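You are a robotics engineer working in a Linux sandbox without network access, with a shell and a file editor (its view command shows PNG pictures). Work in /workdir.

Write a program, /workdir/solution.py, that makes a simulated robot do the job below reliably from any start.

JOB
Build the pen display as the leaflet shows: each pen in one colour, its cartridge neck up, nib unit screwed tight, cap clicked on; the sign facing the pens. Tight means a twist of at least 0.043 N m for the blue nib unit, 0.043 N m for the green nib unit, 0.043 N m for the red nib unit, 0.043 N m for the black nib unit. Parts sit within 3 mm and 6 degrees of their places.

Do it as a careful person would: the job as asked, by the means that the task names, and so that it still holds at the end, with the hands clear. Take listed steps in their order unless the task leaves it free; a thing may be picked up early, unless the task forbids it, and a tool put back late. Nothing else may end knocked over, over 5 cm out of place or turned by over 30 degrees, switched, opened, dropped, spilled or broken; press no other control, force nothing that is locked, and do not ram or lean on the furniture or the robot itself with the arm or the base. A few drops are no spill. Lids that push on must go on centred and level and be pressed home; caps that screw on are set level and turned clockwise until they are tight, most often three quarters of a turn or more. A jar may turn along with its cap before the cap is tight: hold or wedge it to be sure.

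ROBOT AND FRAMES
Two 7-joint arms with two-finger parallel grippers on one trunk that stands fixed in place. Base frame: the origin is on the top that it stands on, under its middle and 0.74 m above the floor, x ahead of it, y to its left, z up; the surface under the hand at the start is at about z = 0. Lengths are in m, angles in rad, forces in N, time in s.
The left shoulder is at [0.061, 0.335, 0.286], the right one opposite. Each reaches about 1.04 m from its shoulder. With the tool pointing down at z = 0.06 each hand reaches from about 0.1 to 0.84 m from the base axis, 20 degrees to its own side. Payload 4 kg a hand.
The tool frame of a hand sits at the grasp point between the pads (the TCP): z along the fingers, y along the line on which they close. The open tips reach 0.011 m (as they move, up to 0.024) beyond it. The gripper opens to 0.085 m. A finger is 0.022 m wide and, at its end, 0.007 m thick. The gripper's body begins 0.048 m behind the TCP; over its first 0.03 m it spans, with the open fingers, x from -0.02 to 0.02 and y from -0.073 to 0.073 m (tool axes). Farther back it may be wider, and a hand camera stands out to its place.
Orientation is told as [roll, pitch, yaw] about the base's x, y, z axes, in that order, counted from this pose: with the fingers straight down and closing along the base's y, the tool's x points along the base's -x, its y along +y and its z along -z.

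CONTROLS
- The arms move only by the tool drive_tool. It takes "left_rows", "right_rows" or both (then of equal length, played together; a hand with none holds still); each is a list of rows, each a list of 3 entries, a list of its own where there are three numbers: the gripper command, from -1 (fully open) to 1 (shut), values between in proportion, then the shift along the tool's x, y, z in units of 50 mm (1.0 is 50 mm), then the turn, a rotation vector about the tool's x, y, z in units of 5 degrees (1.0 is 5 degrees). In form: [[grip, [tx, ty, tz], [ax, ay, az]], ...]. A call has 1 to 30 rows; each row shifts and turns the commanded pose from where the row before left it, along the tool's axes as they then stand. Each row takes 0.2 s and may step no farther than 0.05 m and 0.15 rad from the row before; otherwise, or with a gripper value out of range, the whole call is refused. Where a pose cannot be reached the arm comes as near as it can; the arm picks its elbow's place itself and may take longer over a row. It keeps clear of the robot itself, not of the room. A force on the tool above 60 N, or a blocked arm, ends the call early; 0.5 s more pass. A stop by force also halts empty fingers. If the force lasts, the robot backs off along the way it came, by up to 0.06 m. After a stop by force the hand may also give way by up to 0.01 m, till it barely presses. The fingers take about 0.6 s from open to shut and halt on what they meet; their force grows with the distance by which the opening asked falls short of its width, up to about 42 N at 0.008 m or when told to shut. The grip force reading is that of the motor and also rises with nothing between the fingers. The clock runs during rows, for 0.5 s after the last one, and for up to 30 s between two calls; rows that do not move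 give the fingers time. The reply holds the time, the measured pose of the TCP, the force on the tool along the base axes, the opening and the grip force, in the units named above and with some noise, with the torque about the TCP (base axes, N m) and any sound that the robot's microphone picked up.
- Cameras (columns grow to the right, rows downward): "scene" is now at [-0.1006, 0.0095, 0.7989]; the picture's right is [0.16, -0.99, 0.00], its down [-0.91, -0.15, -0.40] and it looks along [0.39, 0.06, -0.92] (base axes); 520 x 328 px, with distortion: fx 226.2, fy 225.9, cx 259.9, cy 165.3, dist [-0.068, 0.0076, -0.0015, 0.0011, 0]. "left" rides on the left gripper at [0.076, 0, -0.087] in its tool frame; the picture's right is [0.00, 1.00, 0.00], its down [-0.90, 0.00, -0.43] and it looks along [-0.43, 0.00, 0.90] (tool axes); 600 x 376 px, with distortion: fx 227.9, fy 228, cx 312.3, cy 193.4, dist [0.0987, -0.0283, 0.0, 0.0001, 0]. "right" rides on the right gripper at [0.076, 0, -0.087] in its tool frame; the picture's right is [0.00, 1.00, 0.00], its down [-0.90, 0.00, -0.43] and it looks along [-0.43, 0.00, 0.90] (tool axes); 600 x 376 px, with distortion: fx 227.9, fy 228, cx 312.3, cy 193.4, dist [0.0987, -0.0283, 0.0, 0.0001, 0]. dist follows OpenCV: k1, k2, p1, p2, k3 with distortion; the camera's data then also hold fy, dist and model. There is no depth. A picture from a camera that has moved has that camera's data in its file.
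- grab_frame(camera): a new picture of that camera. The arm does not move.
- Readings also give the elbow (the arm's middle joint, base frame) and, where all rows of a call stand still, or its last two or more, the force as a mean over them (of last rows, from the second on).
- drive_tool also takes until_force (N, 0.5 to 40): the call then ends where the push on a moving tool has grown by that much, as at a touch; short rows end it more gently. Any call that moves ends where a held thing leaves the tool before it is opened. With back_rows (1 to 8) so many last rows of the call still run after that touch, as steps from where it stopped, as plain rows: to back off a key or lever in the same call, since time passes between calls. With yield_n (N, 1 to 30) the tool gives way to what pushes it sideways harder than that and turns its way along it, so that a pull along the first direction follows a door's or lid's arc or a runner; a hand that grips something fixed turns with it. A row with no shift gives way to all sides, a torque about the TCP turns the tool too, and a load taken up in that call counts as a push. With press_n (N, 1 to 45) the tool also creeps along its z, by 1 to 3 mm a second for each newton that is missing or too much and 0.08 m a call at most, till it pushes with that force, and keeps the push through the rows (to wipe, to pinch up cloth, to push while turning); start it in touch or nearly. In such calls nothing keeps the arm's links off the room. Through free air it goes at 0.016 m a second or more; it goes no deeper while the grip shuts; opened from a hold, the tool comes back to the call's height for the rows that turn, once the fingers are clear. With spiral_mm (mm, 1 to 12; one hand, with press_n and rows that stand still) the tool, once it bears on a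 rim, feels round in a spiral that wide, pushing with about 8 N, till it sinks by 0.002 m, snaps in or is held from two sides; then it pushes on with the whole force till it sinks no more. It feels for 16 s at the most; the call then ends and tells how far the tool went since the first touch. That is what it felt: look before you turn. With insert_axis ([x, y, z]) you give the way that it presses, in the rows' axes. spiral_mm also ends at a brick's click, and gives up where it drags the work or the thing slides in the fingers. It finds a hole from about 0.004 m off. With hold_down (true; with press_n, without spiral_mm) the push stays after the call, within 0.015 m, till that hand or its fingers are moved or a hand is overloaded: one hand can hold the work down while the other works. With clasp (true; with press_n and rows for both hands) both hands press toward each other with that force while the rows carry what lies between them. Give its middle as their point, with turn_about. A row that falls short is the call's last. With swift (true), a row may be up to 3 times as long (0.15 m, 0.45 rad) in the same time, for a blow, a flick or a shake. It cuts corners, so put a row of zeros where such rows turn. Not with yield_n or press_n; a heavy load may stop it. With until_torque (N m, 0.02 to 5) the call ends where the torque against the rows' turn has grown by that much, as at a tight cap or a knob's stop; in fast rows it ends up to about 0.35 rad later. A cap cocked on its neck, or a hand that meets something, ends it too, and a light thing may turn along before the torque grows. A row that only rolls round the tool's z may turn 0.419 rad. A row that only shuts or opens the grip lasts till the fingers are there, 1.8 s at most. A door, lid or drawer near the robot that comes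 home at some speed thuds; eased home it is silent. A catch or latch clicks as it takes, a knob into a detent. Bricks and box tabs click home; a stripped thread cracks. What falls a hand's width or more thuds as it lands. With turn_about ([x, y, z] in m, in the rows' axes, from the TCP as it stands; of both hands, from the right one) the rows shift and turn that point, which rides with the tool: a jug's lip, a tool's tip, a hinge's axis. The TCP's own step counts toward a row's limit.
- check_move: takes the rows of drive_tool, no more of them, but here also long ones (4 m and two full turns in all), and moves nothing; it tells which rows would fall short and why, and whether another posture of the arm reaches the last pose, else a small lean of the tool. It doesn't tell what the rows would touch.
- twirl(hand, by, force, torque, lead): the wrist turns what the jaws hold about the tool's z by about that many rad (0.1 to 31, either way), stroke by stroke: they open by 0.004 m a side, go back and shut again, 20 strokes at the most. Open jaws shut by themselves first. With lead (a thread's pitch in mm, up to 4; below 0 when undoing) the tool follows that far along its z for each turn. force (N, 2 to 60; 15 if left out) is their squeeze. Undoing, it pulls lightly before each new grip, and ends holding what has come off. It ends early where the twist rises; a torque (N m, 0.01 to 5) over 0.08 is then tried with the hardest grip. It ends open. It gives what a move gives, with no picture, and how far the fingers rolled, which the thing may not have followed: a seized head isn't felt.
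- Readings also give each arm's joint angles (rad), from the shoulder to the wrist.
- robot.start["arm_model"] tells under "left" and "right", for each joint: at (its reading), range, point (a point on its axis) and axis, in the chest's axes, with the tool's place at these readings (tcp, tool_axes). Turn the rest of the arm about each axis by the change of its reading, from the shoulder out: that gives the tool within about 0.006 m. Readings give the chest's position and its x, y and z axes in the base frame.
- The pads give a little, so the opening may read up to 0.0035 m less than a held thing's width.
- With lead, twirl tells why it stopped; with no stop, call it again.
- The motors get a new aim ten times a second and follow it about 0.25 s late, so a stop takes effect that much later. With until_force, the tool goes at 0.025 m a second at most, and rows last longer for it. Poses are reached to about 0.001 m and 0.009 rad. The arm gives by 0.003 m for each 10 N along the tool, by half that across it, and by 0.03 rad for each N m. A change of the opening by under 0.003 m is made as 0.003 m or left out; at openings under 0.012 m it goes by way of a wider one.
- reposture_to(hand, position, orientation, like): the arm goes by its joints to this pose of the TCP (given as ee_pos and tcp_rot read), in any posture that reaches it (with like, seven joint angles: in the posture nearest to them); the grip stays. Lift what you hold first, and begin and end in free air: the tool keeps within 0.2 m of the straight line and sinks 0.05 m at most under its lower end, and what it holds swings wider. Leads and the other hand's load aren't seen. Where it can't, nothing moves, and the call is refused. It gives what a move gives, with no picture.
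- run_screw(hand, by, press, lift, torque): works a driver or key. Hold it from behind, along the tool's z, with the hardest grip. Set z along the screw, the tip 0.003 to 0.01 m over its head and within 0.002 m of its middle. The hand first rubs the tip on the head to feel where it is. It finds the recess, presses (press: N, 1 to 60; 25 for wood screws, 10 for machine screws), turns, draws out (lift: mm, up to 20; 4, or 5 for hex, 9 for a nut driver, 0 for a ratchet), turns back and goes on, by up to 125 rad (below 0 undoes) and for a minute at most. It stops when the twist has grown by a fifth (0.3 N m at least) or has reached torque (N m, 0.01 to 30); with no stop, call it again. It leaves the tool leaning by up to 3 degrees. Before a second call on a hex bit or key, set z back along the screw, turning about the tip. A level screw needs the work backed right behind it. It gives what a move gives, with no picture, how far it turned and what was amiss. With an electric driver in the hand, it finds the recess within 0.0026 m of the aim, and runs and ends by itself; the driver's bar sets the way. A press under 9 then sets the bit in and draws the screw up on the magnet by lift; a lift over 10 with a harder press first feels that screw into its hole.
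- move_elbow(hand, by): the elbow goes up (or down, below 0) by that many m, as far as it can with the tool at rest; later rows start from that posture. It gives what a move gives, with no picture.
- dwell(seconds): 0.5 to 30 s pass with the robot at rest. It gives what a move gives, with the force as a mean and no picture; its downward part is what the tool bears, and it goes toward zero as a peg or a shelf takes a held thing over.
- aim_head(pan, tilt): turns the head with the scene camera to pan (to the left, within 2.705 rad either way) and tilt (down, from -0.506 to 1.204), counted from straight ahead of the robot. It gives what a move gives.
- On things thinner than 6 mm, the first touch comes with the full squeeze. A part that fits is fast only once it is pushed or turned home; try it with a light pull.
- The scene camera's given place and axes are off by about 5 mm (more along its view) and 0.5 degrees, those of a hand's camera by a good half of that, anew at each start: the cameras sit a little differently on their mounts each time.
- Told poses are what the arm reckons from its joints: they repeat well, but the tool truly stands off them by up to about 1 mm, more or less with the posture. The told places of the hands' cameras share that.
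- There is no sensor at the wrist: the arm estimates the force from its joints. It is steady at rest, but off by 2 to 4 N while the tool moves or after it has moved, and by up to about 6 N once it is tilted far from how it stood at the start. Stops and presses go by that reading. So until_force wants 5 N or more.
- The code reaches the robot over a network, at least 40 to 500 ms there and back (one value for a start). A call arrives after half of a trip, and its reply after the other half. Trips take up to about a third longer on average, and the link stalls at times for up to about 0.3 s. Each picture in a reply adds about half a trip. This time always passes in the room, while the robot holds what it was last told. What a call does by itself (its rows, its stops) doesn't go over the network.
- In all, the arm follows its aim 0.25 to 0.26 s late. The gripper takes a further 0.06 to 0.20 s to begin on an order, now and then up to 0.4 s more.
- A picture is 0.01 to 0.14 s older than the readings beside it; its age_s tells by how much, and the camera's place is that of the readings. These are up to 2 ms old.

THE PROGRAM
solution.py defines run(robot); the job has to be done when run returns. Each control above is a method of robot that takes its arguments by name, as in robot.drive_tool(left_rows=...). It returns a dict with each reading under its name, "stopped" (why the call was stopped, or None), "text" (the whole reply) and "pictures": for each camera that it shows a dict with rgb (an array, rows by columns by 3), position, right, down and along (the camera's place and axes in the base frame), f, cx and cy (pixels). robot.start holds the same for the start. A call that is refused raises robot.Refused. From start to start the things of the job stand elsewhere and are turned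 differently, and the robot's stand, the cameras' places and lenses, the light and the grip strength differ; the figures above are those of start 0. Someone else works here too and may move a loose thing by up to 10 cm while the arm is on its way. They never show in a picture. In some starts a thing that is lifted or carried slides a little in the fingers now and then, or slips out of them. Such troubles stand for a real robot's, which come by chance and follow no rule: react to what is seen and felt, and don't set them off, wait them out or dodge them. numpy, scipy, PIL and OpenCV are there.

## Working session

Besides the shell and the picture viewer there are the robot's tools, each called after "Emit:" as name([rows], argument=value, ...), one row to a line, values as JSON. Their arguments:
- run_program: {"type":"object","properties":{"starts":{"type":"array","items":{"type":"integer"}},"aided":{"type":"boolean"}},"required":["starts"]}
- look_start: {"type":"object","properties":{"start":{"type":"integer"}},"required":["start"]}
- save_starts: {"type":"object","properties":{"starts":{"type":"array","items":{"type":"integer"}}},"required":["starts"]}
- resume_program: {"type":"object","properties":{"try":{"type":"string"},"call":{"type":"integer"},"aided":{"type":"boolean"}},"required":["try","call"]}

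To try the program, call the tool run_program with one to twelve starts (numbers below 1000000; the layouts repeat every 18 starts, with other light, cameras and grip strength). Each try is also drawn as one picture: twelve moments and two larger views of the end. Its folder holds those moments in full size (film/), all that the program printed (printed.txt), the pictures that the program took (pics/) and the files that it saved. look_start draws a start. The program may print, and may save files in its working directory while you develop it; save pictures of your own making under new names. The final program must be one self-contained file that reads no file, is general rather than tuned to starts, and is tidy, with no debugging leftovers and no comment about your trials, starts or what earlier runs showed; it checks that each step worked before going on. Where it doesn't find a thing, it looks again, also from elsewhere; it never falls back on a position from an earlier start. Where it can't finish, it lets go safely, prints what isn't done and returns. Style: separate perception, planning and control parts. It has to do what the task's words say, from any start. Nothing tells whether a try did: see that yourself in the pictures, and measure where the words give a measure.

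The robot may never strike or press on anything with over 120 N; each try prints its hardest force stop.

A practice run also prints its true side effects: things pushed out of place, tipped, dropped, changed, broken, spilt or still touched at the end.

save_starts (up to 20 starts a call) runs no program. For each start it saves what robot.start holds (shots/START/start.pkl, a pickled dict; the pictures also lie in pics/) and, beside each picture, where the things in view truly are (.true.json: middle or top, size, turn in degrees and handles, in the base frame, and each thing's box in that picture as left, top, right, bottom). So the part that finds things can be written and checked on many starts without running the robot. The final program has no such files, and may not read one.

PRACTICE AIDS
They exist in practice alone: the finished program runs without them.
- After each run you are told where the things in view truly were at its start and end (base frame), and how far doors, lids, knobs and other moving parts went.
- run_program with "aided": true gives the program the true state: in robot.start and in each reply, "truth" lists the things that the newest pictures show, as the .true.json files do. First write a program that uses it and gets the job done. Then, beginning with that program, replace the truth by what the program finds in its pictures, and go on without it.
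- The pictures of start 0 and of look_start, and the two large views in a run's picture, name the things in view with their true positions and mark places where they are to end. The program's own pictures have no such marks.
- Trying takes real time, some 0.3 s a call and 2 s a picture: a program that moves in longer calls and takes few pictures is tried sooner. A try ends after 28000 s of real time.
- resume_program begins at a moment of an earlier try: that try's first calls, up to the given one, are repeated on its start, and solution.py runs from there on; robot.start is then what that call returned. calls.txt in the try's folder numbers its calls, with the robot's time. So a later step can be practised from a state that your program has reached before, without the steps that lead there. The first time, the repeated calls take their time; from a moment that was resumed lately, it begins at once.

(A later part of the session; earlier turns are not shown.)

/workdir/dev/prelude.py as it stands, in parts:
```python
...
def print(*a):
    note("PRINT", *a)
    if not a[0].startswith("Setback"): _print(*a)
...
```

Emit:
run_program(starts=[236,241,242,243,244,245,246,247,252,253,254,255])

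```text
start 236: the program ran to its end; ended at 2837 s after 1512 calls; force stops 0; side effects: none; picture: runs/041_start236/film.png
truly, at the start (base frame, m): pen stand middle [0.224, -0.131, 0.015], turned 14.0 degrees; blue pen barrel middle [0.285, 0.105, 0.049], turned -90.0 degrees; blue ink cartridge middle [0.233, 0.155, 0.043], turned -90.0 degrees; green pen barrel middle [0.285, 0.205, 0.049], turned -90.0 degrees; green ink cartridge middle [0.233, 0.055, 0.043], turned -90.0 degrees; red pen barrel middle [0.285, 0.055, 0.049], turned -90.0 degrees; red ink cartridge middle [0.233, 0.205, 0.043], turned -90.0 degrees; black pen barrel middle [0.285, 0.155, 0.049], turned -90.0 degrees; black ink cartridge middle [0.233, 0.105, 0.043], turned -90.0 degrees; purple ink bottle middle [0.346, -0.435, 0.041], turned -80.0 degrees; orange ink bottle middle [0.338, -0.35, 0.041], turned -90.0 degrees; pen sign middle [0.343, 0.13, 0.061], turned -90.0 degrees; blue nib unit middle [0.359, -0.525, 0.006], turned -111.0 degrees; blue pen cap middle [0.285, -0.375, 0.036], turned 90.0 degrees; green nib unit middle [0.374, -0.284, 0.006], turned -65.0 degrees; green pen cap middle [0.306, -0.307, 0.021], turned 62.0 degrees
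truly, at the end (base frame, m): pen stand middle [0.224, -0.131, 0.015], turned 14.0 degrees; blue pen barrel middle [0.161, -0.177, 0.051], turned -109.0 degrees; green pen barrel middle [0.208, -0.166, 0.051], turned -109.0 degrees; red pen barrel middle [0.255, -0.155, 0.051], turned -109.0 degrees; black pen barrel middle [0.301, -0.143, 0.051], turned -108.0 degrees; purple ink bottle middle [0.136, -0.125, 0.037], turned 116.0 degrees; orange ink bottle middle [0.301, -0.084, 0.037], turned 76.0 degrees; pen sign middle [0.216, -0.1, 0.063], turned 14.0 degrees; blue nib unit middle [0.161, -0.177, 0.112], turned 101.0 degrees; blue pen cap middle [0.161, -0.177, 0.124], turned -64.0 degrees; green nib unit middle [0.208, -0.166, 0.112], turned -31.0 degrees; green pen cap middle [0.208, -0.166, 0.124], turned -32.0 degrees; red nib unit middle [0.255, -0.155, 0.112], turned 134.0 degrees; red pen cap middle [0.255, -0.155, 0.124], turned -2.0 degrees; black nib unit middle [0.301, -0.143, 0.112], turned 19.0 degrees; black pen cap middle [0.301, -0.143, 0.124], turned -62.0 degrees
Setback: the teal sign did not go in.
The display is built.

start 241: the program ran to its end; ended at 2350 s after 1463 calls; force stops 0; side effects: none; picture: runs/041_start241/film.png
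truly, at the start (base frame, m): pen stand middle [0.337, -0.124, 0.015], turned 149.0 degrees; blue pen barrel middle [0.335, 0.105, 0.049], turned -90.0 degrees; blue ink cartridge middle [0.283, 0.155, 0.043], turned -90.0 degrees; green pen barrel middle [0.335, 0.205, 0.049], turned -90.0 degrees; green ink cartridge middle [0.283, 0.055, 0.043], turned -90.0 degrees; red pen barrel middle [0.335, 0.055, 0.049], turned -90.0 degrees; red ink cartridge middle [0.283, 0.205, 0.043], turned -90.0 degrees; black pen barrel middle [0.335, 0.155, 0.049], turned -90.0 degrees; black ink cartridge middle [0.283, 0.105, 0.043], turned -90.0 degrees; purple ink bottle middle [0.388, -0.45, 0.041], turned -90.0 degrees; orange ink bottle middle [0.383, -0.503, 0.041], turned -154.0 degrees; pen sign middle [0.393, 0.13, 0.061], turned -90.0 degrees; blue nib unit middle [0.399, -0.311, 0.018], turned 34.0 degrees; blue pen cap middle [0.384, -0.346, 0.021], turned -3.0 degrees; green nib unit middle [0.396, -0.399, 0.018], turned -18.0 degrees; green pen cap middle [0.218, -0.45, 0.009], turned 2.0 degrees
truly, at the end (base frame, m): pen stand middle [0.337, -0.124, 0.015], turned 149.0 degrees; blue pen barrel middle [0.414, -0.136, 0.051], turned -94.0 degrees; green pen barrel middle [0.373, -0.111, 0.051], turned -94.0 degrees; red pen barrel middle [0.332, -0.086, 0.051], turned -153.0 degrees; black pen barrel middle [0.29, -0.062, 0.051], turned -94.0 degrees; purple ink bottle middle [0.395, -0.192, 0.037], turned 179.0 degrees; orange ink bottle middle [0.249, -0.104, 0.037], turned -35.0 degrees; pen sign middle [0.319, -0.153, 0.063], turned 149.0 degrees; blue nib unit middle [0.414, -0.136, 0.112], turned -54.0 degrees; blue pen cap middle [0.414, -0.136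, 0.124], turned -61.0 degrees; green nib unit middle [0.373, -0.111, 0.112], turned -57.0 degrees; green pen cap middle [0.373, -0.111, 0.124], turned 70.0 degrees; red nib unit middle [0.332, -0.086, 0.112], turned -33.0 degrees; red pen cap middle [0.332, -0.086, 0.124], turned -71.0 degrees; black nib unit middle [0.29, -0.062, 0.112], turned -56.0 degrees; black pen cap middle [0.29, -0.062, 0.124], turned 44.0 degrees
Setback: the black cap could not be looked at.
Setback: the black cap could not be looked at.
The display is built.

start 242: the program ran to its end; ended at 2433 s after 1501 calls; force stops 0; side effects: none; picture: runs/041_start242/film.png
truly, at the start (base frame, m): pen stand middle [0.319, -0.027, 0.015], turned 25.0 degrees; blue pen barrel middle [0.335, 0.205, 0.049], turned -90.0 degrees; blue ink cartridge middle [0.283, 0.255, 0.043], turned -90.0 degrees; green pen barrel middle [0.335, 0.305, 0.049], turned -90.0 degrees; green ink cartridge middle [0.283, 0.155, 0.043], turned -90.0 degrees; red pen barrel middle [0.335, 0.155, 0.049], turned -90.0 degrees; red ink cartridge middle [0.283, 0.305, 0.043], turned -90.0 degrees; black pen barrel middle [0.335, 0.255, 0.049], turned -90.0 degrees; black ink cartridge middle [0.283, 0.205, 0.043], turned -90.0 degrees; purple ink bottle middle [0.405, -0.459, 0.016], turned 1.0 degrees; orange ink bottle middle [0.464, -0.263, 0.016], turned 91.0 degrees; pen sign middle [0.393, 0.23, 0.061], turned -90.0 degrees; blue nib unit middle [0.233, -0.346, 0.006], turned -42.0 degrees; blue pen cap middle [0.303, -0.276, 0.021], turned -23.0 degrees; green nib unit middle [0.338, -0.177, 0.012], turned 138.0 degrees; green pen cap middle [0.384, -0.321, 0.021], turned 87.0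 degrees
truly, at the end (base frame, m): pen stand middle [0.319, -0.027, 0.015], turned 25.0 degrees; blue pen barrel middle [0.266, -0.085, 0.051], turned -37.0 degrees; green pen barrel middle [0.31, -0.064, 0.051], turned -99.0 degrees; red pen barrel middle [0.354, -0.045, 0.051], turned -97.0 degrees; black pen barrel middle [0.397, -0.025, 0.051], turned -98.0 degrees; purple ink bottle middle [0.231, -0.039, 0.037], turned -140.0 degrees; orange ink bottle middle [0.385, 0.033, 0.037], turned -154.0 degrees; pen sign middle [0.305, 0.005, 0.063], turned 24.0 degrees; blue nib unit middle [0.266, -0.085, 0.112], turned 68.0 degrees; blue pen cap middle [0.266, -0.085, 0.124], turned -51.0 degrees; green nib unit middle [0.31, -0.064, 0.112], turned -34.0 degrees; green pen cap middle [0.31, -0.064, 0.124], turned -41.0 degrees; red nib unit middle [0.354, -0.045, 0.112], turned 164.0 degrees; red pen cap middle [0.354, -0.045, 0.124], turned 141.0 degrees; black nib unit middle [0.397, -0.025, 0.112], turned -168.0 degrees; black pen cap middle [0.397, -0.025, 0.124], turned 3.0 degrees
Setback: the fingers met something on the way to the black cap.
The display is built.

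start 243: the program ran to its end; ended at 3058 s after 1621 calls; force stops 0; side effects: none; picture: runs/041_start243/film.png
truly, at the start (base frame, m): pen stand middle [0.25, 0.027, 0.015], turned 26.0 degrees; blue pen barrel middle [0.294, 0.249, 0.049], turned -94.0 degrees; green pen barrel middle [0.301, 0.348, 0.049], turned -94.0 degrees; red pen barrel middle [0.29, 0.199, 0.049], turned -94.0 degrees; black pen barrel middle [0.297, 0.298, 0.049], turned -94.0 degrees; purple ink bottle middle [0.345, -0.232, 0.041], turned -29.0 degrees; orange ink bottle middle [0.359, -0.148, 0.041], turned -156.0 degrees; pen sign middle [0.353, 0.269, 0.061], turned -94.0 degrees; blue nib unit middle [0.174, -0.247, 0.006], turned 128.0 degrees; blue pen cap middle [0.268, -0.33, 0.021], turned -175.0 degrees; green nib unit middle [0.384, -0.289, 0.006], turned 12.0 degrees; green pen cap middle [0.152, -0.299, 0.009], turned -11.0 degrees; red nib unit middle [0.316, -0.281, 0.018], turned -120.0 degrees; red pen cap middle [0.245, -0.199, 0.021], turned 59.0 degrees; black nib unit middle [0.348, -0.323, 0.018], turned -14.0 degrees; black pen cap middle [0.209, -0.157, 0.021], turned 108.0 degrees
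truly, at the end (base frame, m): pen stand middle [0.25, 0.027, 0.015], turned 26.0 degrees; blue pen barrel middle [0.199, -0.032, 0.051], turned -95.0 degrees; green pen barrel middle [0.242, -0.01, 0.051], turned -95.0 degrees; red pen barrel middle [0.285, 0.011, 0.051], turned -96.0 degrees; black pen barrel middle [0.328, 0.032, 0.051], turned -96.0 degrees; purple ink bottle middle [0.162, 0.015, 0.037], turned -30.0 degrees; orange ink bottle middle [0.314, 0.088, 0.037], turned 176.0 degrees; pen sign middle [0.236, 0.059, 0.063], turned 26.0 degrees; blue nib unit middle [0.199, -0.032, 0.112], turned 174.0 degrees; blue pen cap middle [0.199, -0.032, 0.124], turned -19.0 degrees; green nib unit middle [0.242, -0.01, 0.112], turned -136.0 degrees; green pen cap middle [0.242, -0.01, 0.124], turned 159.0 degrees; red nib unit middle [0.285, 0.011, 0.112], turned -46.0 degrees; red pen cap middle [0.285, 0.011, 0.124], turned -142.0 degrees; black nib unit middle [0.328, 0.032, 0.112], turned -17.0 degrees; black pen cap middle [0.328, 0.032, 0.124], turned -25.0 degrees
Setback: the green cap called for another approach.
Setback: the teal sign did not go in.
The display is built.

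start 244: the program ran to its end; ended at 2512 s after 1594 calls; force stops 0; side effects: none; picture: runs/041_start244/film.png
truly, at the start (base frame, m): pen stand middle [0.345, -0.144, 0.015], turned -1.0 degrees; blue pen barrel middle [0.335, 0.155, 0.049], turned -90.0 degrees; blue ink cartridge middle [0.283, 0.205, 0.043], turned -90.0 degrees; green pen barrel middle [0.335, 0.255, 0.049], turned -90.0 degrees; green ink cartridge middle [0.283, 0.105, 0.043], turned -90.0 degrees; red pen barrel middle [0.335, 0.105, 0.049], turned -90.0 degrees; red ink cartridge middle [0.283, 0.255, 0.043], turned -90.0 degrees; black pen barrel middle [0.335, 0.205, 0.049], turned -90.0 degrees; black ink cartridge middle [0.283, 0.155, 0.043], turned -90.0 degrees; purple ink bottle middle [0.376, -0.51, 0.016], turned 1.0 degrees; orange ink bottle middle [0.398, -0.323, 0.041], turned 23.0 degrees; pen sign middle [0.393, 0.18, 0.061], turned -90.0 degrees; blue nib unit middle [0.27, -0.483, 0.006], turned 59.0 degrees; blue pen cap middle [0.33, -0.346, 0.021], turned -142.0 degrees; green nib unit middle [0.29, -0.232, 0.014], turned 110.0 degrees; green pen cap middle [0.31, -0.301, 0.021], turned -121.0 degrees
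truly, at the end (base frame, m): pen stand middle [0.345, -0.144, 0.015], turned -1.0 degrees; blue pen barrel middle [0.272, -0.172, 0.051], turned -65.0 degrees; green pen barrel middle [0.32, -0.174, 0.051], turned -63.0 degrees; red pen barrel middle [0.368, -0.175, 0.051], turned -64.0 degrees; black pen barrel middle [0.416, -0.176, 0.051], turned -64.0 degrees; purple ink bottle middle [0.26, -0.114, 0.037], turned 67.0 degrees; orange ink bottle middle [0.431, -0.118, 0.037], turned -156.0 degrees; pen sign middle [0.346, -0.109, 0.063], turned -1.0 degrees; blue nib unit middle [0.272, -0.172, 0.112], turned 95.0 degrees; blue pen cap middle [0.272, -0.172, 0.124], turned -78.0 degrees; green nib unit middle [0.32, -0.174, 0.112], turned -145.0 degrees; green pen cap middle [0.32, -0.174, 0.124], turned -77.0 degrees; red nib unit middle [0.368, -0.175, 0.112], turned -113.0 degrees; red pen cap middle [0.368, -0.175, 0.124], turned -59.0 degrees; black nib unit middle [0.416, -0.176, 0.112], turned -49.0 degrees; black pen cap middle [0.416, -0.176, 0.124], turned -77.0 degrees
Setback: the green nib unit slipped out of the fingers.
The display is built.

start 245: the program ran to its end; ended at 2533 s after 1480 calls; force stops 0; side effects: none; picture: runs/041_start245/film.png
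truly, at the start (base frame, m): pen stand middle [0.316, -0.116, 0.015], turned 170.0 degrees; blue pen barrel middle [0.335, 0.105, 0.049], turned -90.0 degrees; blue ink cartridge middle [0.283, 0.155, 0.043], turned -90.0 degrees; green pen barrel middle [0.335, 0.205, 0.049], turned -90.0 degrees; green ink cartridge middle [0.283, 0.055, 0.043], turned -90.0 degrees; red pen barrel middle [0.335, 0.055, 0.049], turned -90.0 degrees; red ink cartridge middle [0.283, 0.205, 0.043], turned -90.0 degrees; black pen barrel middle [0.335, 0.155, 0.049], turned -90.0 degrees; black ink cartridge middle [0.283, 0.105, 0.043], turned -90.0 degrees; purple ink bottle middle [0.371, -0.461, 0.041], turned 45.0 degrees; orange ink bottle middle [0.406, -0.389, 0.041], turned -128.0 degrees; pen sign middle [0.393, 0.13, 0.061], turned -90.0 degrees; blue nib unit middle [0.301, -0.357, 0.018], turned -98.0 degrees; blue pen cap middle [0.356, -0.252, 0.009], turned 115.0 degrees; green nib unit middle [0.237, -0.329, 0.006], turned -176.0 degrees; green pen cap middle [0.286, -0.394, 0.021], turned -94.0 degrees
truly, at the end (base frame, m): pen stand middle [0.316, -0.116, 0.015], turned 170.0 degrees; blue pen barrel middle [0.392, -0.099, 0.051], turned -133.0 degrees; green pen barrel middle [0.345, -0.091, 0.051], turned -73.0 degrees; red pen barrel middle [0.298, -0.082, 0.051], turned -73.0 degrees; black pen barrel middle [0.25, -0.074, 0.051], turned -72.0 degrees; purple ink bottle middle [0.395, -0.158, 0.037], turned 65.0 degrees; orange ink bottle middle [0.228, -0.128, 0.037], turned -48.0 degrees; pen sign middle [0.311, -0.151, 0.063], turned 170.0 degrees; blue nib unit middle [0.392, -0.099, 0.112], turned -21.0 degrees; blue pen cap middle [0.392,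 -0.099, 0.124], turned 126.0 degrees; green nib unit middle [0.345, -0.091, 0.112], turned -55.0 degrees; green pen cap middle [0.345, -0.091, 0.124], turned -92.0 degrees; red nib unit middle [0.298, -0.082, 0.112], turned 87.0 degrees; red pen cap middle [0.298, -0.082, 0.124], turned 154.0 degrees; black nib unit middle [0.25, -0.074, 0.112], turned 66.0 degrees; black pen cap middle [0.25, -0.074, 0.124], turned 96.0 degrees
The display is built.

start 246: the program ran to its end; ended at 2385 s after 1417 calls; force stops 0; side effects: none; picture: runs/041_start246/film.png
truly, at the start (base frame, m): pen stand middle [0.302, 0.043, 0.015], turned 166.0 degrees; blue pen barrel middle [0.337, 0.295, 0.049], turned -91.0 degrees; blue ink cartridge middle [0.286, 0.346, 0.043], turned -91.0 degrees; green pen barrel middle [0.339, 0.395, 0.049], turned -91.0 degrees; green ink cartridge middle [0.284, 0.246, 0.043], turned -91.0 degrees; red pen barrel middle [0.336, 0.245, 0.049], turned -91.0 degrees; red ink cartridge middle [0.287, 0.396, 0.043], turned -91.0 degrees; black pen barrel middle [0.338, 0.345, 0.049], turned -91.0 degrees; black ink cartridge middle [0.285, 0.296, 0.043], turned -91.0 degrees; purple ink bottle middle [0.287, -0.247, 0.041], turned 96.0 degrees; orange ink bottle middle [0.368, -0.169, 0.041], turned -126.0 degrees; pen sign middle [0.396, 0.319, 0.061], turned -91.0 degrees; blue nib unit middle [0.247, -0.185, 0.014], turned -133.0 degrees; blue pen cap middle [0.317, -0.196, 0.021], turned 179.0 degrees; green nib unit middle [0.45, -0.118, 0.006], turned -151.0 degrees; green pen cap middle [0.321, -0.085, 0.017], turned 119.0 degrees
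truly, at the end (base frame, m): pen stand middle [0.302, 0.043, 0.015], turned 166.0 degrees; blue pen barrel middle [0.379, 0.055, 0.051], turned -136.0 degrees; green pen barrel middle [0.332, 0.067, 0.051], turned -75.0 degrees; red pen barrel middle [0.286, 0.078, 0.051], turned -136.0 degrees; black pen barrel middle [0.239, 0.09, 0.051], turned -17.0 degrees; purple ink bottle middle [0.378, -0.002, 0.037], turned 113.0 degrees; orange ink bottle middle [0.214, 0.037, 0.037], turned 100.0 degrees; pen sign middle [0.294, 0.009, 0.063], turned 166.0 degrees; blue pen cap middle [0.379, 0.055, 0.124], turned -30.0 degrees; green nib unit middle [0.332, 0.067, 0.112], turned -37.0 degrees; green pen cap middle [0.332, 0.067, 0.124], turned -93.0 degrees; red nib unit middle [0.286, 0.078, 0.112], turned 67.0 degrees; red pen cap middle [0.286, 0.078, 0.124], turned -118.0 degrees; black nib unit middle [0.239, 0.09, 0.112], turned -68.0 degrees; black pen cap middle [0.239, 0.09, 0.124], turned -60.0 degrees; blue plug middle [0.232, -0.729, 0.006], turned 0.0 degrees
Setback: the fingers did not close on the red cap.
The display is built.

start 247: the program ran to its end; ended at 3000 s after 1471 calls; force stops 0; side effects: none; picture: runs/041_start247/film.png
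truly, at the start (base frame, m): pen stand middle [0.231, -0.163, 0.015], turned 3.0 degrees; blue pen barrel middle [0.285, 0.055, 0.049], turned -90.0 degrees; blue ink cartridge middle [0.233, 0.105, 0.043], turned -90.0 degrees; green pen barrel middle [0.285, 0.155, 0.049], turned -90.0 degrees; green ink cartridge middle [0.233, 0.005, 0.043], turned -90.0 degrees; red pen barrel middle [0.285, 0.005, 0.049], turned -90.0 degrees; red ink cartridge middle [0.233, 0.155, 0.043], turned -90.0 degrees; black pen barrel middle [0.285, 0.105, 0.049], turned -90.0 degrees; black ink cartridge middle [0.233, 0.055, 0.043], turned -90.0 degrees; purple ink bottle middle [0.209, -0.407, 0.041], turned 126.0 degrees; pen sign middle [0.343, 0.08, 0.061], turned -90.0 degrees; blue nib unit middle [0.299, -0.59, 0.006], turned -73.0 degrees; blue pen cap middle [0.345, -0.482, 0.021], turned -100.0 degrees; green nib unit middle [0.259, -0.583, 0.006], turned -43.0 degrees; green pen cap middle [0.257, -0.418, 0.021], turned 155.0 degrees; red nib unit middle [0.246, -0.291, 0.006], turned 77.0 degrees
truly, at the end (base frame, m): pen stand middle [0.231, -0.163, 0.015], turned 3.0 degrees; blue pen barrel middle [0.161, -0.197, 0.051], turned -119.0 degrees; green pen barrel middle [0.209, -0.194, 0.051], turned -119.0 degrees; red pen barrel middle [0.257, -0.192, 0.051], turned 122.0 degrees; black pen barrel middle [0.305, -0.189, 0.051], turned -118.0 degrees; purple ink bottle middle [0.145, -0.141, 0.037], turned -142.0 degrees; orange ink bottle middle [0.314, -0.131, 0.037], turned -93.0 degrees; pen sign middle [0.229, -0.128, 0.063], turned 3.0 degrees; blue nib unit middle [0.161, -0.197, 0.112], turned 139.0 degrees; blue pen cap middle [0.161, -0.197,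 0.124], turned -42.0 degrees; green nib unit middle [0.209, -0.194, 0.112], turned 159.0 degrees; green pen cap middle [0.209, -0.194, 0.124], turned -163.0 degrees; red nib unit middle [0.257, -0.192, 0.112], turned 49.0 degrees; red pen cap middle [0.257, -0.192, 0.124], turned -73.0 degrees; black nib unit middle [0.305, -0.189, 0.112], turned -169.0 degrees; black pen cap middle [0.305, -0.189, 0.124], turned -73.0 degrees
The display is built.

start 252: the program ran to its end; ended at 2598 s after 1491 calls; force stops 0; side effects: none; picture: runs/041_start252/film.png
truly, at the start (base frame, m): pen stand middle [0.296, -0.034, 0.015], turned -153.0 degrees; blue pen barrel middle [0.335, 0.205, 0.049], turned -90.0 degrees; blue ink cartridge middle [0.283, 0.255, 0.043], turned -90.0 degrees; green pen barrel middle [0.335, 0.305, 0.049], turned -90.0 degrees; green ink cartridge middle [0.283, 0.155, 0.043], turned -90.0 degrees; red pen barrel middle [0.335, 0.155, 0.049], turned -90.0 degrees; red ink cartridge middle [0.283, 0.305, 0.043], turned -90.0 degrees; black pen barrel middle [0.335, 0.255, 0.049], turned -90.0 degrees; black ink cartridge middle [0.283, 0.205, 0.043], turned -90.0 degrees; purple ink bottle middle [0.358, -0.313, 0.041], turned 37.0 degrees; orange ink bottle middle [0.402, -0.251, 0.041], turned -131.0 degrees; pen sign middle [0.393, 0.23, 0.061], turned -90.0 degrees; blue nib unit middle [0.219, -0.221, 0.006], turned -37.0 degrees; blue pen cap middle [0.326, -0.129, 0.009], turned 128.0 degrees; green nib unit middle [0.246, -0.311, 0.014], turned -150.0 degrees; green pen cap middle [0.304, -0.331, 0.021], turned 115.0 degrees
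truly, at the end (base frame, m): pen stand middle [0.296, -0.034, 0.015], turned -153.0 degrees; blue pen barrel middle [0.347, 0.025, 0.051], turned -96.0 degrees; green pen barrel middle [0.304, 0.003, 0.051], turned -95.0 degrees; red pen barrel middle [0.262, -0.018, 0.051], turned -95.0 degrees; black pen barrel middle [0.219, -0.04, 0.051], turned -95.0 degrees; purple ink bottle middle [0.385, -0.02, 0.037], turned 3.0 degrees; orange ink bottle middle [0.233, -0.098, 0.037], turned -134.0 degrees; pen sign middle [0.313, -0.065, 0.063], turned -153.0 degrees; blue nib unit middle [0.347, 0.025, 0.112], turned -56.0 degrees; blue pen cap middle [0.347, 0.025, 0.124], turned -166.0 degrees; green nib unit middle [0.304, 0.003, 0.112], turned 27.0 degrees; green pen cap middle [0.304, 0.003, 0.124], turned -17.0 degrees; red nib unit middle [0.262, -0.018, 0.112], turned -16.0 degrees; red pen cap middle [0.262, -0.018, 0.124], turned -50.0 degrees; black nib unit middle [0.219, -0.04, 0.112], turned 165.0 degrees; black pen cap middle [0.219, -0.04, 0.124], turned 136.0 degrees
The display is built.

start 253: the program ran to its end; ended at 3089 s after 1802 calls; force stops 0; side effects: none; picture: runs/041_start253/film.png
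truly, at the start (base frame, m): pen stand middle [0.198, 0.124, 0.015], turned 5.0 degrees; blue pen barrel middle [0.235, 0.305, 0.049], turned -90.0 degrees; green pen barrel middle [0.235, 0.405, 0.049], turned -90.0 degrees; red pen barrel middle [0.235, 0.255, 0.049], turned -90.0 degrees; black pen barrel middle [0.235, 0.355, 0.049], turned -90.0 degrees; purple ink bottle middle [0.307, -0.211, 0.041], turned -153.0 degrees; orange ink bottle middle [0.357, -0.099, 0.016], turned 90.0 degrees; pen sign middle [0.293, 0.33, 0.061], turned -90.0 degrees; blue nib unit middle [0.317, -0.301, 0.018], turned 29.0 degrees; blue pen cap middle [0.191, -0.112, 0.021], turned 42.0 degrees; green nib unit middle [0.181, -0.258, 0.018], turned -128.0 degrees; green pen cap middle [0.159, -0.169, 0.021], turned 130.0 degrees; red nib unit middle [0.271, -0.063, 0.006], turned -127.0 degrees; red pen cap middle [0.275, -0.318, 0.017], turned -41.0 degrees; black nib unit middle [0.135, -0.266, 0.006], turned -161.0 degrees; black pen cap middle [0.271, -0.268, 0.021], turned -113.0 degrees
truly, at the end (base frame, m): pen stand middle [0.198, 0.124, 0.015], turned 5.0 degrees; blue pen barrel middle [0.129, 0.088, 0.051], turned -118.0 degrees; green pen barrel middle [0.177, 0.092, 0.051], turned -58.0 degrees; red pen barrel middle [0.225, 0.096, 0.051], turned -58.0 degrees; black pen barrel middle [0.273, 0.1, 0.051], turned -58.0 degrees; purple ink bottle middle [0.112, 0.144, 0.037], turned -146.0 degrees; orange ink bottle middle [0.281, 0.157, 0.037], turned -124.0 degrees; pen sign middle [0.196, 0.157, 0.063], turned 5.0 degrees; blue pen cap middle [0.129, 0.088, 0.124], turned -70.0 degrees; green nib unit middle [0.177, 0.092, 0.112], turned 39.0 degrees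; green pen cap middle [0.177, 0.092, 0.124], turned -42.0 degrees; red nib unit middle [0.225, 0.096, 0.112], turned 84.0 degrees; red pen cap middle [0.225, 0.096, 0.124], turned -14.0 degrees; black nib unit middle [0.273, 0.1, 0.112], turned -35.0 degrees; black pen cap middle [0.273, 0.1, 0.124], turned -45.0 degrees; green plug middle [0.23, -0.727, 0.006], turned 0.0 degrees
Setback: the blue nib unit called for another approach.
Setback: the fingers met something on the way to the black nib unit.
The display is built.

start 254: the program ran to its end; ended at 2964 s after 1512 calls; force stops 0; side effects: none; picture: runs/041_start254/film.png
truly, at the start (base frame, m): pen stand middle [0.224, -0.131, 0.015], turned 14.0 degrees; blue pen barrel middle [0.285, 0.105, 0.049], turned -90.0 degrees; green pen barrel middle [0.285, 0.205, 0.049], turned -90.0 degrees; red pen barrel middle [0.285, 0.055, 0.049], turned -90.0 degrees; black pen barrel middle [0.285, 0.155, 0.049], turned -90.0 degrees; purple ink bottle middle [0.346, -0.435, 0.041], turned -80.0 degrees; orange ink bottle middle [0.338, -0.35, 0.041], turned -90.0 degrees; pen sign middle [0.343, 0.13, 0.061], turned -90.0 degrees; blue nib unit middle [0.359, -0.525, 0.006], turned -111.0 degrees; blue pen cap middle [0.285, -0.375, 0.036], turned 90.0 degrees; green nib unit middle [0.374, -0.284, 0.006], turned -65.0 degrees; green pen cap middle [0.306, -0.307, 0.021], turned 62.0 degrees; red pen cap middle [0.227, -0.345, 0.021], turned 44.0 degrees; black pen cap middle [0.242, -0.49, 0.021], turned 84.0 degrees; pen leaflet middle [0.564, -0.143, 0.133], turned -90.0 degrees; teal t-shirt middle [0.513, -0.536, 0.036], its own corners (two of the hem, then the upper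 outer ends) [[0.434, -0.54, 0.005], [0.506, -0.532, 0.005], [0.562, -0.634, 0.005], [0.458, -0.459, 0.005]], the middle of its top edge [0.597, -0.559, 0.009], 20% lying open
truly, at the end (base frame, m): pen stand middle [0.224, -0.131, 0.015], turned 14.0 degrees; blue pen barrel middle [0.161, -0.177, 0.051], turned -110.0 degrees; green pen barrel middle [0.208, -0.166, 0.051], turned -110.0 degrees; red pen barrel middle [0.255, -0.155, 0.051], turned -49.0 degrees; black pen barrel middle [0.301, -0.143, 0.051], turned -110.0 degrees; purple ink bottle middle [0.135, -0.125, 0.037], turned 58.0 degrees; orange ink bottle middle [0.3, -0.085, 0.037], turned -42.0 degrees; pen sign middle [0.216, -0.099, 0.063], turned 13.0 degrees; blue nib unit middle [0.161, -0.177, 0.112], turned 143.0 degrees; blue pen cap middle [0.161, -0.177, 0.124], turned 77.0 degrees; green nib unit middle [0.208, -0.166, 0.112], turned -30.0 degrees; green pen cap middle [0.208, -0.166, 0.124], turned -21.0 degrees; red nib unit middle [0.255, -0.155, 0.112], turned 131.0 degrees; red pen cap middle [0.255, -0.155, 0.124], turned -4.0 degrees; black nib unit middle [0.301, -0.143, 0.112], turned 19.0 degrees; black pen cap middle [0.301, -0.143, 0.124], turned -57.0 degrees
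The display is built.

start 255: the program ran to its end; ended at 2753 s after 1516 calls; force stops 0; side effects: none; picture: runs/041_start255/film.png
truly, at the start (base frame, m): pen stand middle [0.288, -0.171, 0.015], turned -1.0 degrees; blue pen barrel middle [0.335, 0.055, 0.049], turned -90.0 degrees; blue ink cartridge middle [0.283, 0.105, 0.043], turned -90.0 degrees; green pen barrel middle [0.335, 0.155, 0.049], turned -90.0 degrees; red pen barrel middle [0.335, 0.005, 0.049], turned -90.0 degrees; red ink cartridge middle [0.283, 0.155, 0.043], turned -90.0 degrees; black pen barrel middle [0.335, 0.105, 0.049], turned -90.0 degrees; black ink cartridge middle [0.283, 0.055, 0.043], turned -90.0 degrees; purple ink bottle middle [0.268, -0.552, 0.041], turned -152.0 degrees; orange ink bottle middle [0.383, -0.365, 0.041], turned -103.0 degrees; pen sign middle [0.393, 0.08, 0.061], turned -90.0 degrees; blue nib unit middle [0.351, -0.313, 0.006], turned -131.0 degrees; blue pen cap middle [0.32, -0.417, 0.021], turned 145.0 degrees; green nib unit middle [0.299, -0.461, 0.018], turned -136.0 degrees; green pen cap middle [0.335, -0.375, 0.036], turned 90.0 degrees; red nib unit middle [0.234, -0.37, 0.011], turned -75.0 degrees
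truly, at the end (base frame, m): pen stand middle [0.288, -0.171, 0.015], turned -1.0 degrees; blue pen barrel middle [0.216, -0.2, 0.051], turned -63.0 degrees; green pen barrel middle [0.263, -0.2, 0.051], turned -122.0 degrees; red pen barrel middle [0.312, -0.201, 0.051], turned 117.0 degrees; black pen barrel middle [0.36, -0.202, 0.051], turned -63.0 degrees; purple ink bottle middle [0.204, -0.143, 0.037], turned -124.0 degrees; orange ink bottle middle [0.374, -0.146, 0.037], turned 76.0 degrees; pen sign middle [0.288, -0.136, 0.063], turned -1.0 degrees; blue nib unit middle [0.216, -0.2, 0.112], turned 48.0 degrees; blue pen cap middle [0.216, -0.2, 0.124], turned -46.0 degrees; green nib unit middle [0.263, -0.2, 0.112], turned -84.0 degrees; green pen cap middle [0.263, -0.2, 0.124], turned -31.0 degrees; red nib unit middle [0.312, -0.201, 0.112], turned 40.0 degrees; red pen cap middle [0.312, -0.201, 0.124], turned -105.0 degrees; black nib unit middle [0.36, -0.202, 0.112], turned -16.0 degrees; black pen cap middle [0.36, -0.202, 0.124], turned -64.0 degrees
The display is built.
```

```bash
cd /workdir; grep -n "SIGN_SLOT\|PEN_HOLES =\|INK_WELLS =\|STAND_FLOOR.*=" dev/src/10_shapes.py | head; grep -n "^STAND = " -A8 dev/src/10_shapes.py; cmp solution.py runs/041_start255/solution.py && echo same; python - <<'E'
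import numpy as np
D={236:[(224,-131,14),(161,-177),(208,-166),(255,-155),(301,-143),(136,-125),(301,-84),(216,-100)],
241:[(337,-124,149),(414,-136),(373,-111),(332,-86),(290,-62),(395,-192),(249,-104),(319,-153)],
242:[(319,-27,25),(266,-85),(310,-64),(354,-45),(397,-25),(231,-39),(385,33),(305,5)],
243:[(250,27,26),(199,-32),(242,-10),(285,11),(328,32),(162,15),(314,88),(236,59)],
244:[(345,-144,-1),(272,-172),(320,-174),(368,-175),(416,-176),(260,-114),(431,-118),(346,-109)],
245:[(316,-116,170),(392,-99),(345,-91),(298,-82),(250,-74),(395,-158),(228,-128),(311,-151)],
246:[(302,43,166),(379,55),(332,67),(286,78),(239,90),(378,-2),(214,37),(294,9)],
247:[(231,-163,3),(161,-197),(209,-194),(257,-192),(305,-189),(145,-141),(314,-131),(229,-128)],
252:[(296,-34,-153),(347,25),(304,3),(262,-18),(219,-40),(385,-20),(233,-98),(313,-65)],
253:[(198,124,5),(129,88),(177,92),(225,96),(273,100),(112,144),(281,157),(196,157)],
254:[(224,-131,14),(161,-177),(208,-166),(255,-155),(301,-143),(135,-125),(300,-85),(216,-99)],
255:[(288,-171,-1),(216,-200),(263,-200),(312,-201),(360,-202),(204,-143),(374,-146),(288,-136)]}
np.set_printoptions(precision=1,suppress=True,linewidth=200)
L={}
for s,d in D.items():
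    a=np.radians(d[0][2]); R=np.array([[np.cos(a),-np.sin(a)],[np.sin(a),np.cos(a)]])
    L[s]=(np.array(d[1:],float)-d[0][:2])@R
nom=np.array([(-72,-30),(-24,-30),(24,-30),(72,-30),(-85,27),(85,27),(0,35)])
for s,l in L.items():
    e=l-nom; print(s,'off (mm):',np.linalg.norm(e,axis=1),' sign vs pens:',e[6]-e[:4].mean(0))
E
```

```text
185:STAND_TOP, STAND_FLOOR = 30 * MM, 8 * MM
186:PEN_HOLES = {colour: np.array([x, -30, 0]) * MM for colour, x in zip(PENS, (-72, -24, 24, 72))}
187:INK_WELLS = {colour: np.array([x, 27, 0]) * MM for colour, x in zip(INKS, (-85, 85))}
188:SIGN_SLOT = np.array([0, 35, 0]) * MM
191:    rectangle(-120, 120, -60, 60, 30) * MM, rectangle(-46, 46, -2.1, 2.1, 30)[::-1] * MM + SIGN_SLOT,
190:STAND = Shape([box((-120, 120), (-60, 60), (0, 30), 'white')], spacing=3 * MM, marks=[
191-    rectangle(-120, 120, -60, 60, 30) * MM, rectangle(-46, 46, -2.1, 2.1, 30)[::-1] * MM + SIGN_SLOT,
192-    *(polygon(9, 30, 6)[::-1] * MM + hole for hole in PEN_HOLES.values()),
193-    *(polygon(18, 30)[::-1] * MM + well for well in INK_WELLS.values())])
194-
195-# The rack of the barrels, cartridges and sign; the peg board of the other parts; the tray and the propped leaflet.
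196-BOARD_TOP, RACK_TOP, RACK_FLOOR, PEG_WIDTH = 12 * MM, 24 * MM, 6 * MM, 10.4 * MM
197-ROWS = [[np.array([x, y, 0]) * MM for x in (-75, -25, 25, 75)] for y in (0, -52)]
198-RACK_SLOT = np.array([0, 58, 0]) * MM
same
236 off (mm): [0.7 0.1 0.8 0.3 1.1 1.1 3. ]  sign vs pens: [-0.2 -2.9]
241 off (mm): [0.7 0.4 0.1 1.1 1.4 1.4 1. ]  sign vs pens: [ 0.6 -1.4]
242 off (mm): [0.6 0.3 1.1 1.2 0.7 0.5 0.8]  sign vs pens: [1.  0.5]
243 off (mm): [0.7 0.6 0.5 0.4 1.  0.8 1.4]  sign vs pens: [ 1.  -0.1]
244 off (mm): [0.9 0.6 0.8 0.9 1.6 0.7 0.4]  sign vs pens: [0.9 0.3]
245 off (mm): [0.1 0.4 0.5 0.3 0.7 0.4 1.2]  sign vs pens: [-1.1  0.3]
246 off (mm): [0.3 0.9 0.1 0.6 1.8 1.1 0.5]  sign vs pens: [-0.8  0.2]
247 off (mm): [0.4 0.5 0.6 0.6 0.6 0.8 0.2]  sign vs pens: [-0.6  0.1]
252 off (mm): [0.6 0.7 1.  0.8 1.1 1.4 1.1]  sign vs pens: [-0.6 -0.1]
253 off (mm): [0.2 0.3 0.5 0.8 1.1 1.5 2.1]  sign vs pens: [ 0.5 -1.8]
254 off (mm): [0.7 0.1 0.8 0.3 0.4 0.8 2. ]  sign vs pens: [ 0.  -1.9]
255 off (mm): [0.6 0.8 0.7 0.6 0.7 0.7 0.6]  sign vs pens: [-0.9 -0.3]
```

View /workdir/runs/041_start236/film.png

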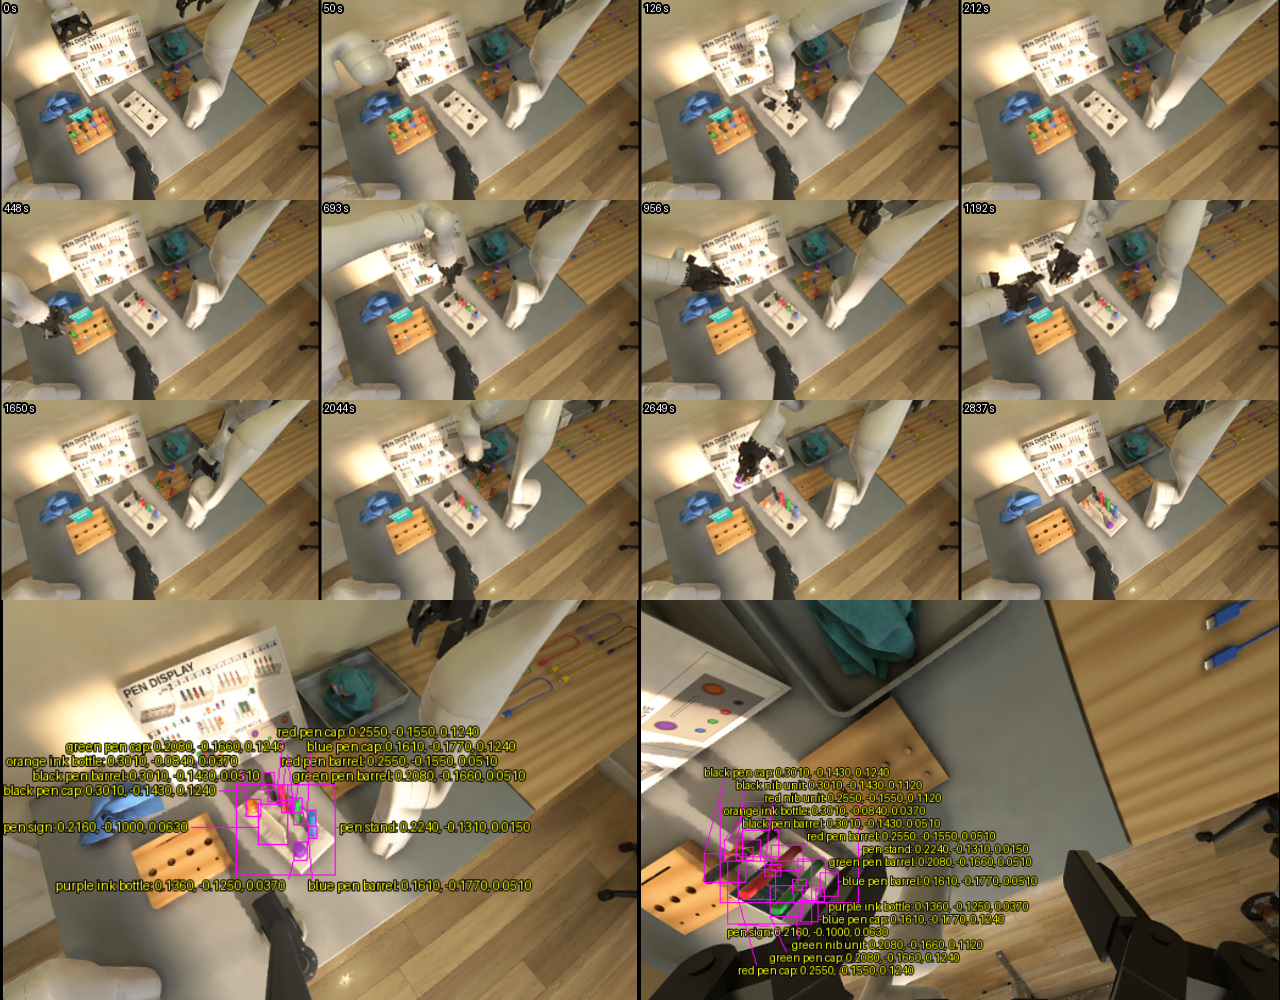

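```bash
cd /workdir; cmp solution.py runs/041_start236/solution.py && echo "identical to the tested file"; grep -nE "DEV|note\(|pickle|\bopen\(['\"f]|truth|trial|earlier run|start [0-9]" solution.py; grep -n "print(" solution.py; grep -n "^import\|^from\|^def run" solution.py; awk 'length>120' solution.py | wc -l
```

```text
identical to the tested file
1167:    def heed_print(self, views):
2148:        scene.heed_print(views)
2202:            self.scene.heed_print([view])
2696:            scene.heed_print(views)
2717:                print(f'Setback: {setback}.')
2728:                print(f'Setback: {setback}.')
2745:                    print(f'Setback: {setback}.')
2748:        print('Not done: ' + ', '.join(missing) + '.' if missing else 'The display is built.')
9:import functools
10:import itertools
11:from dataclasses import dataclass, replace
13:import cv2
14:import numpy as np
15:from scipy import ndimage
16:from scipy.spatial.transform import Rotation
2751:def run(robot):
0
```

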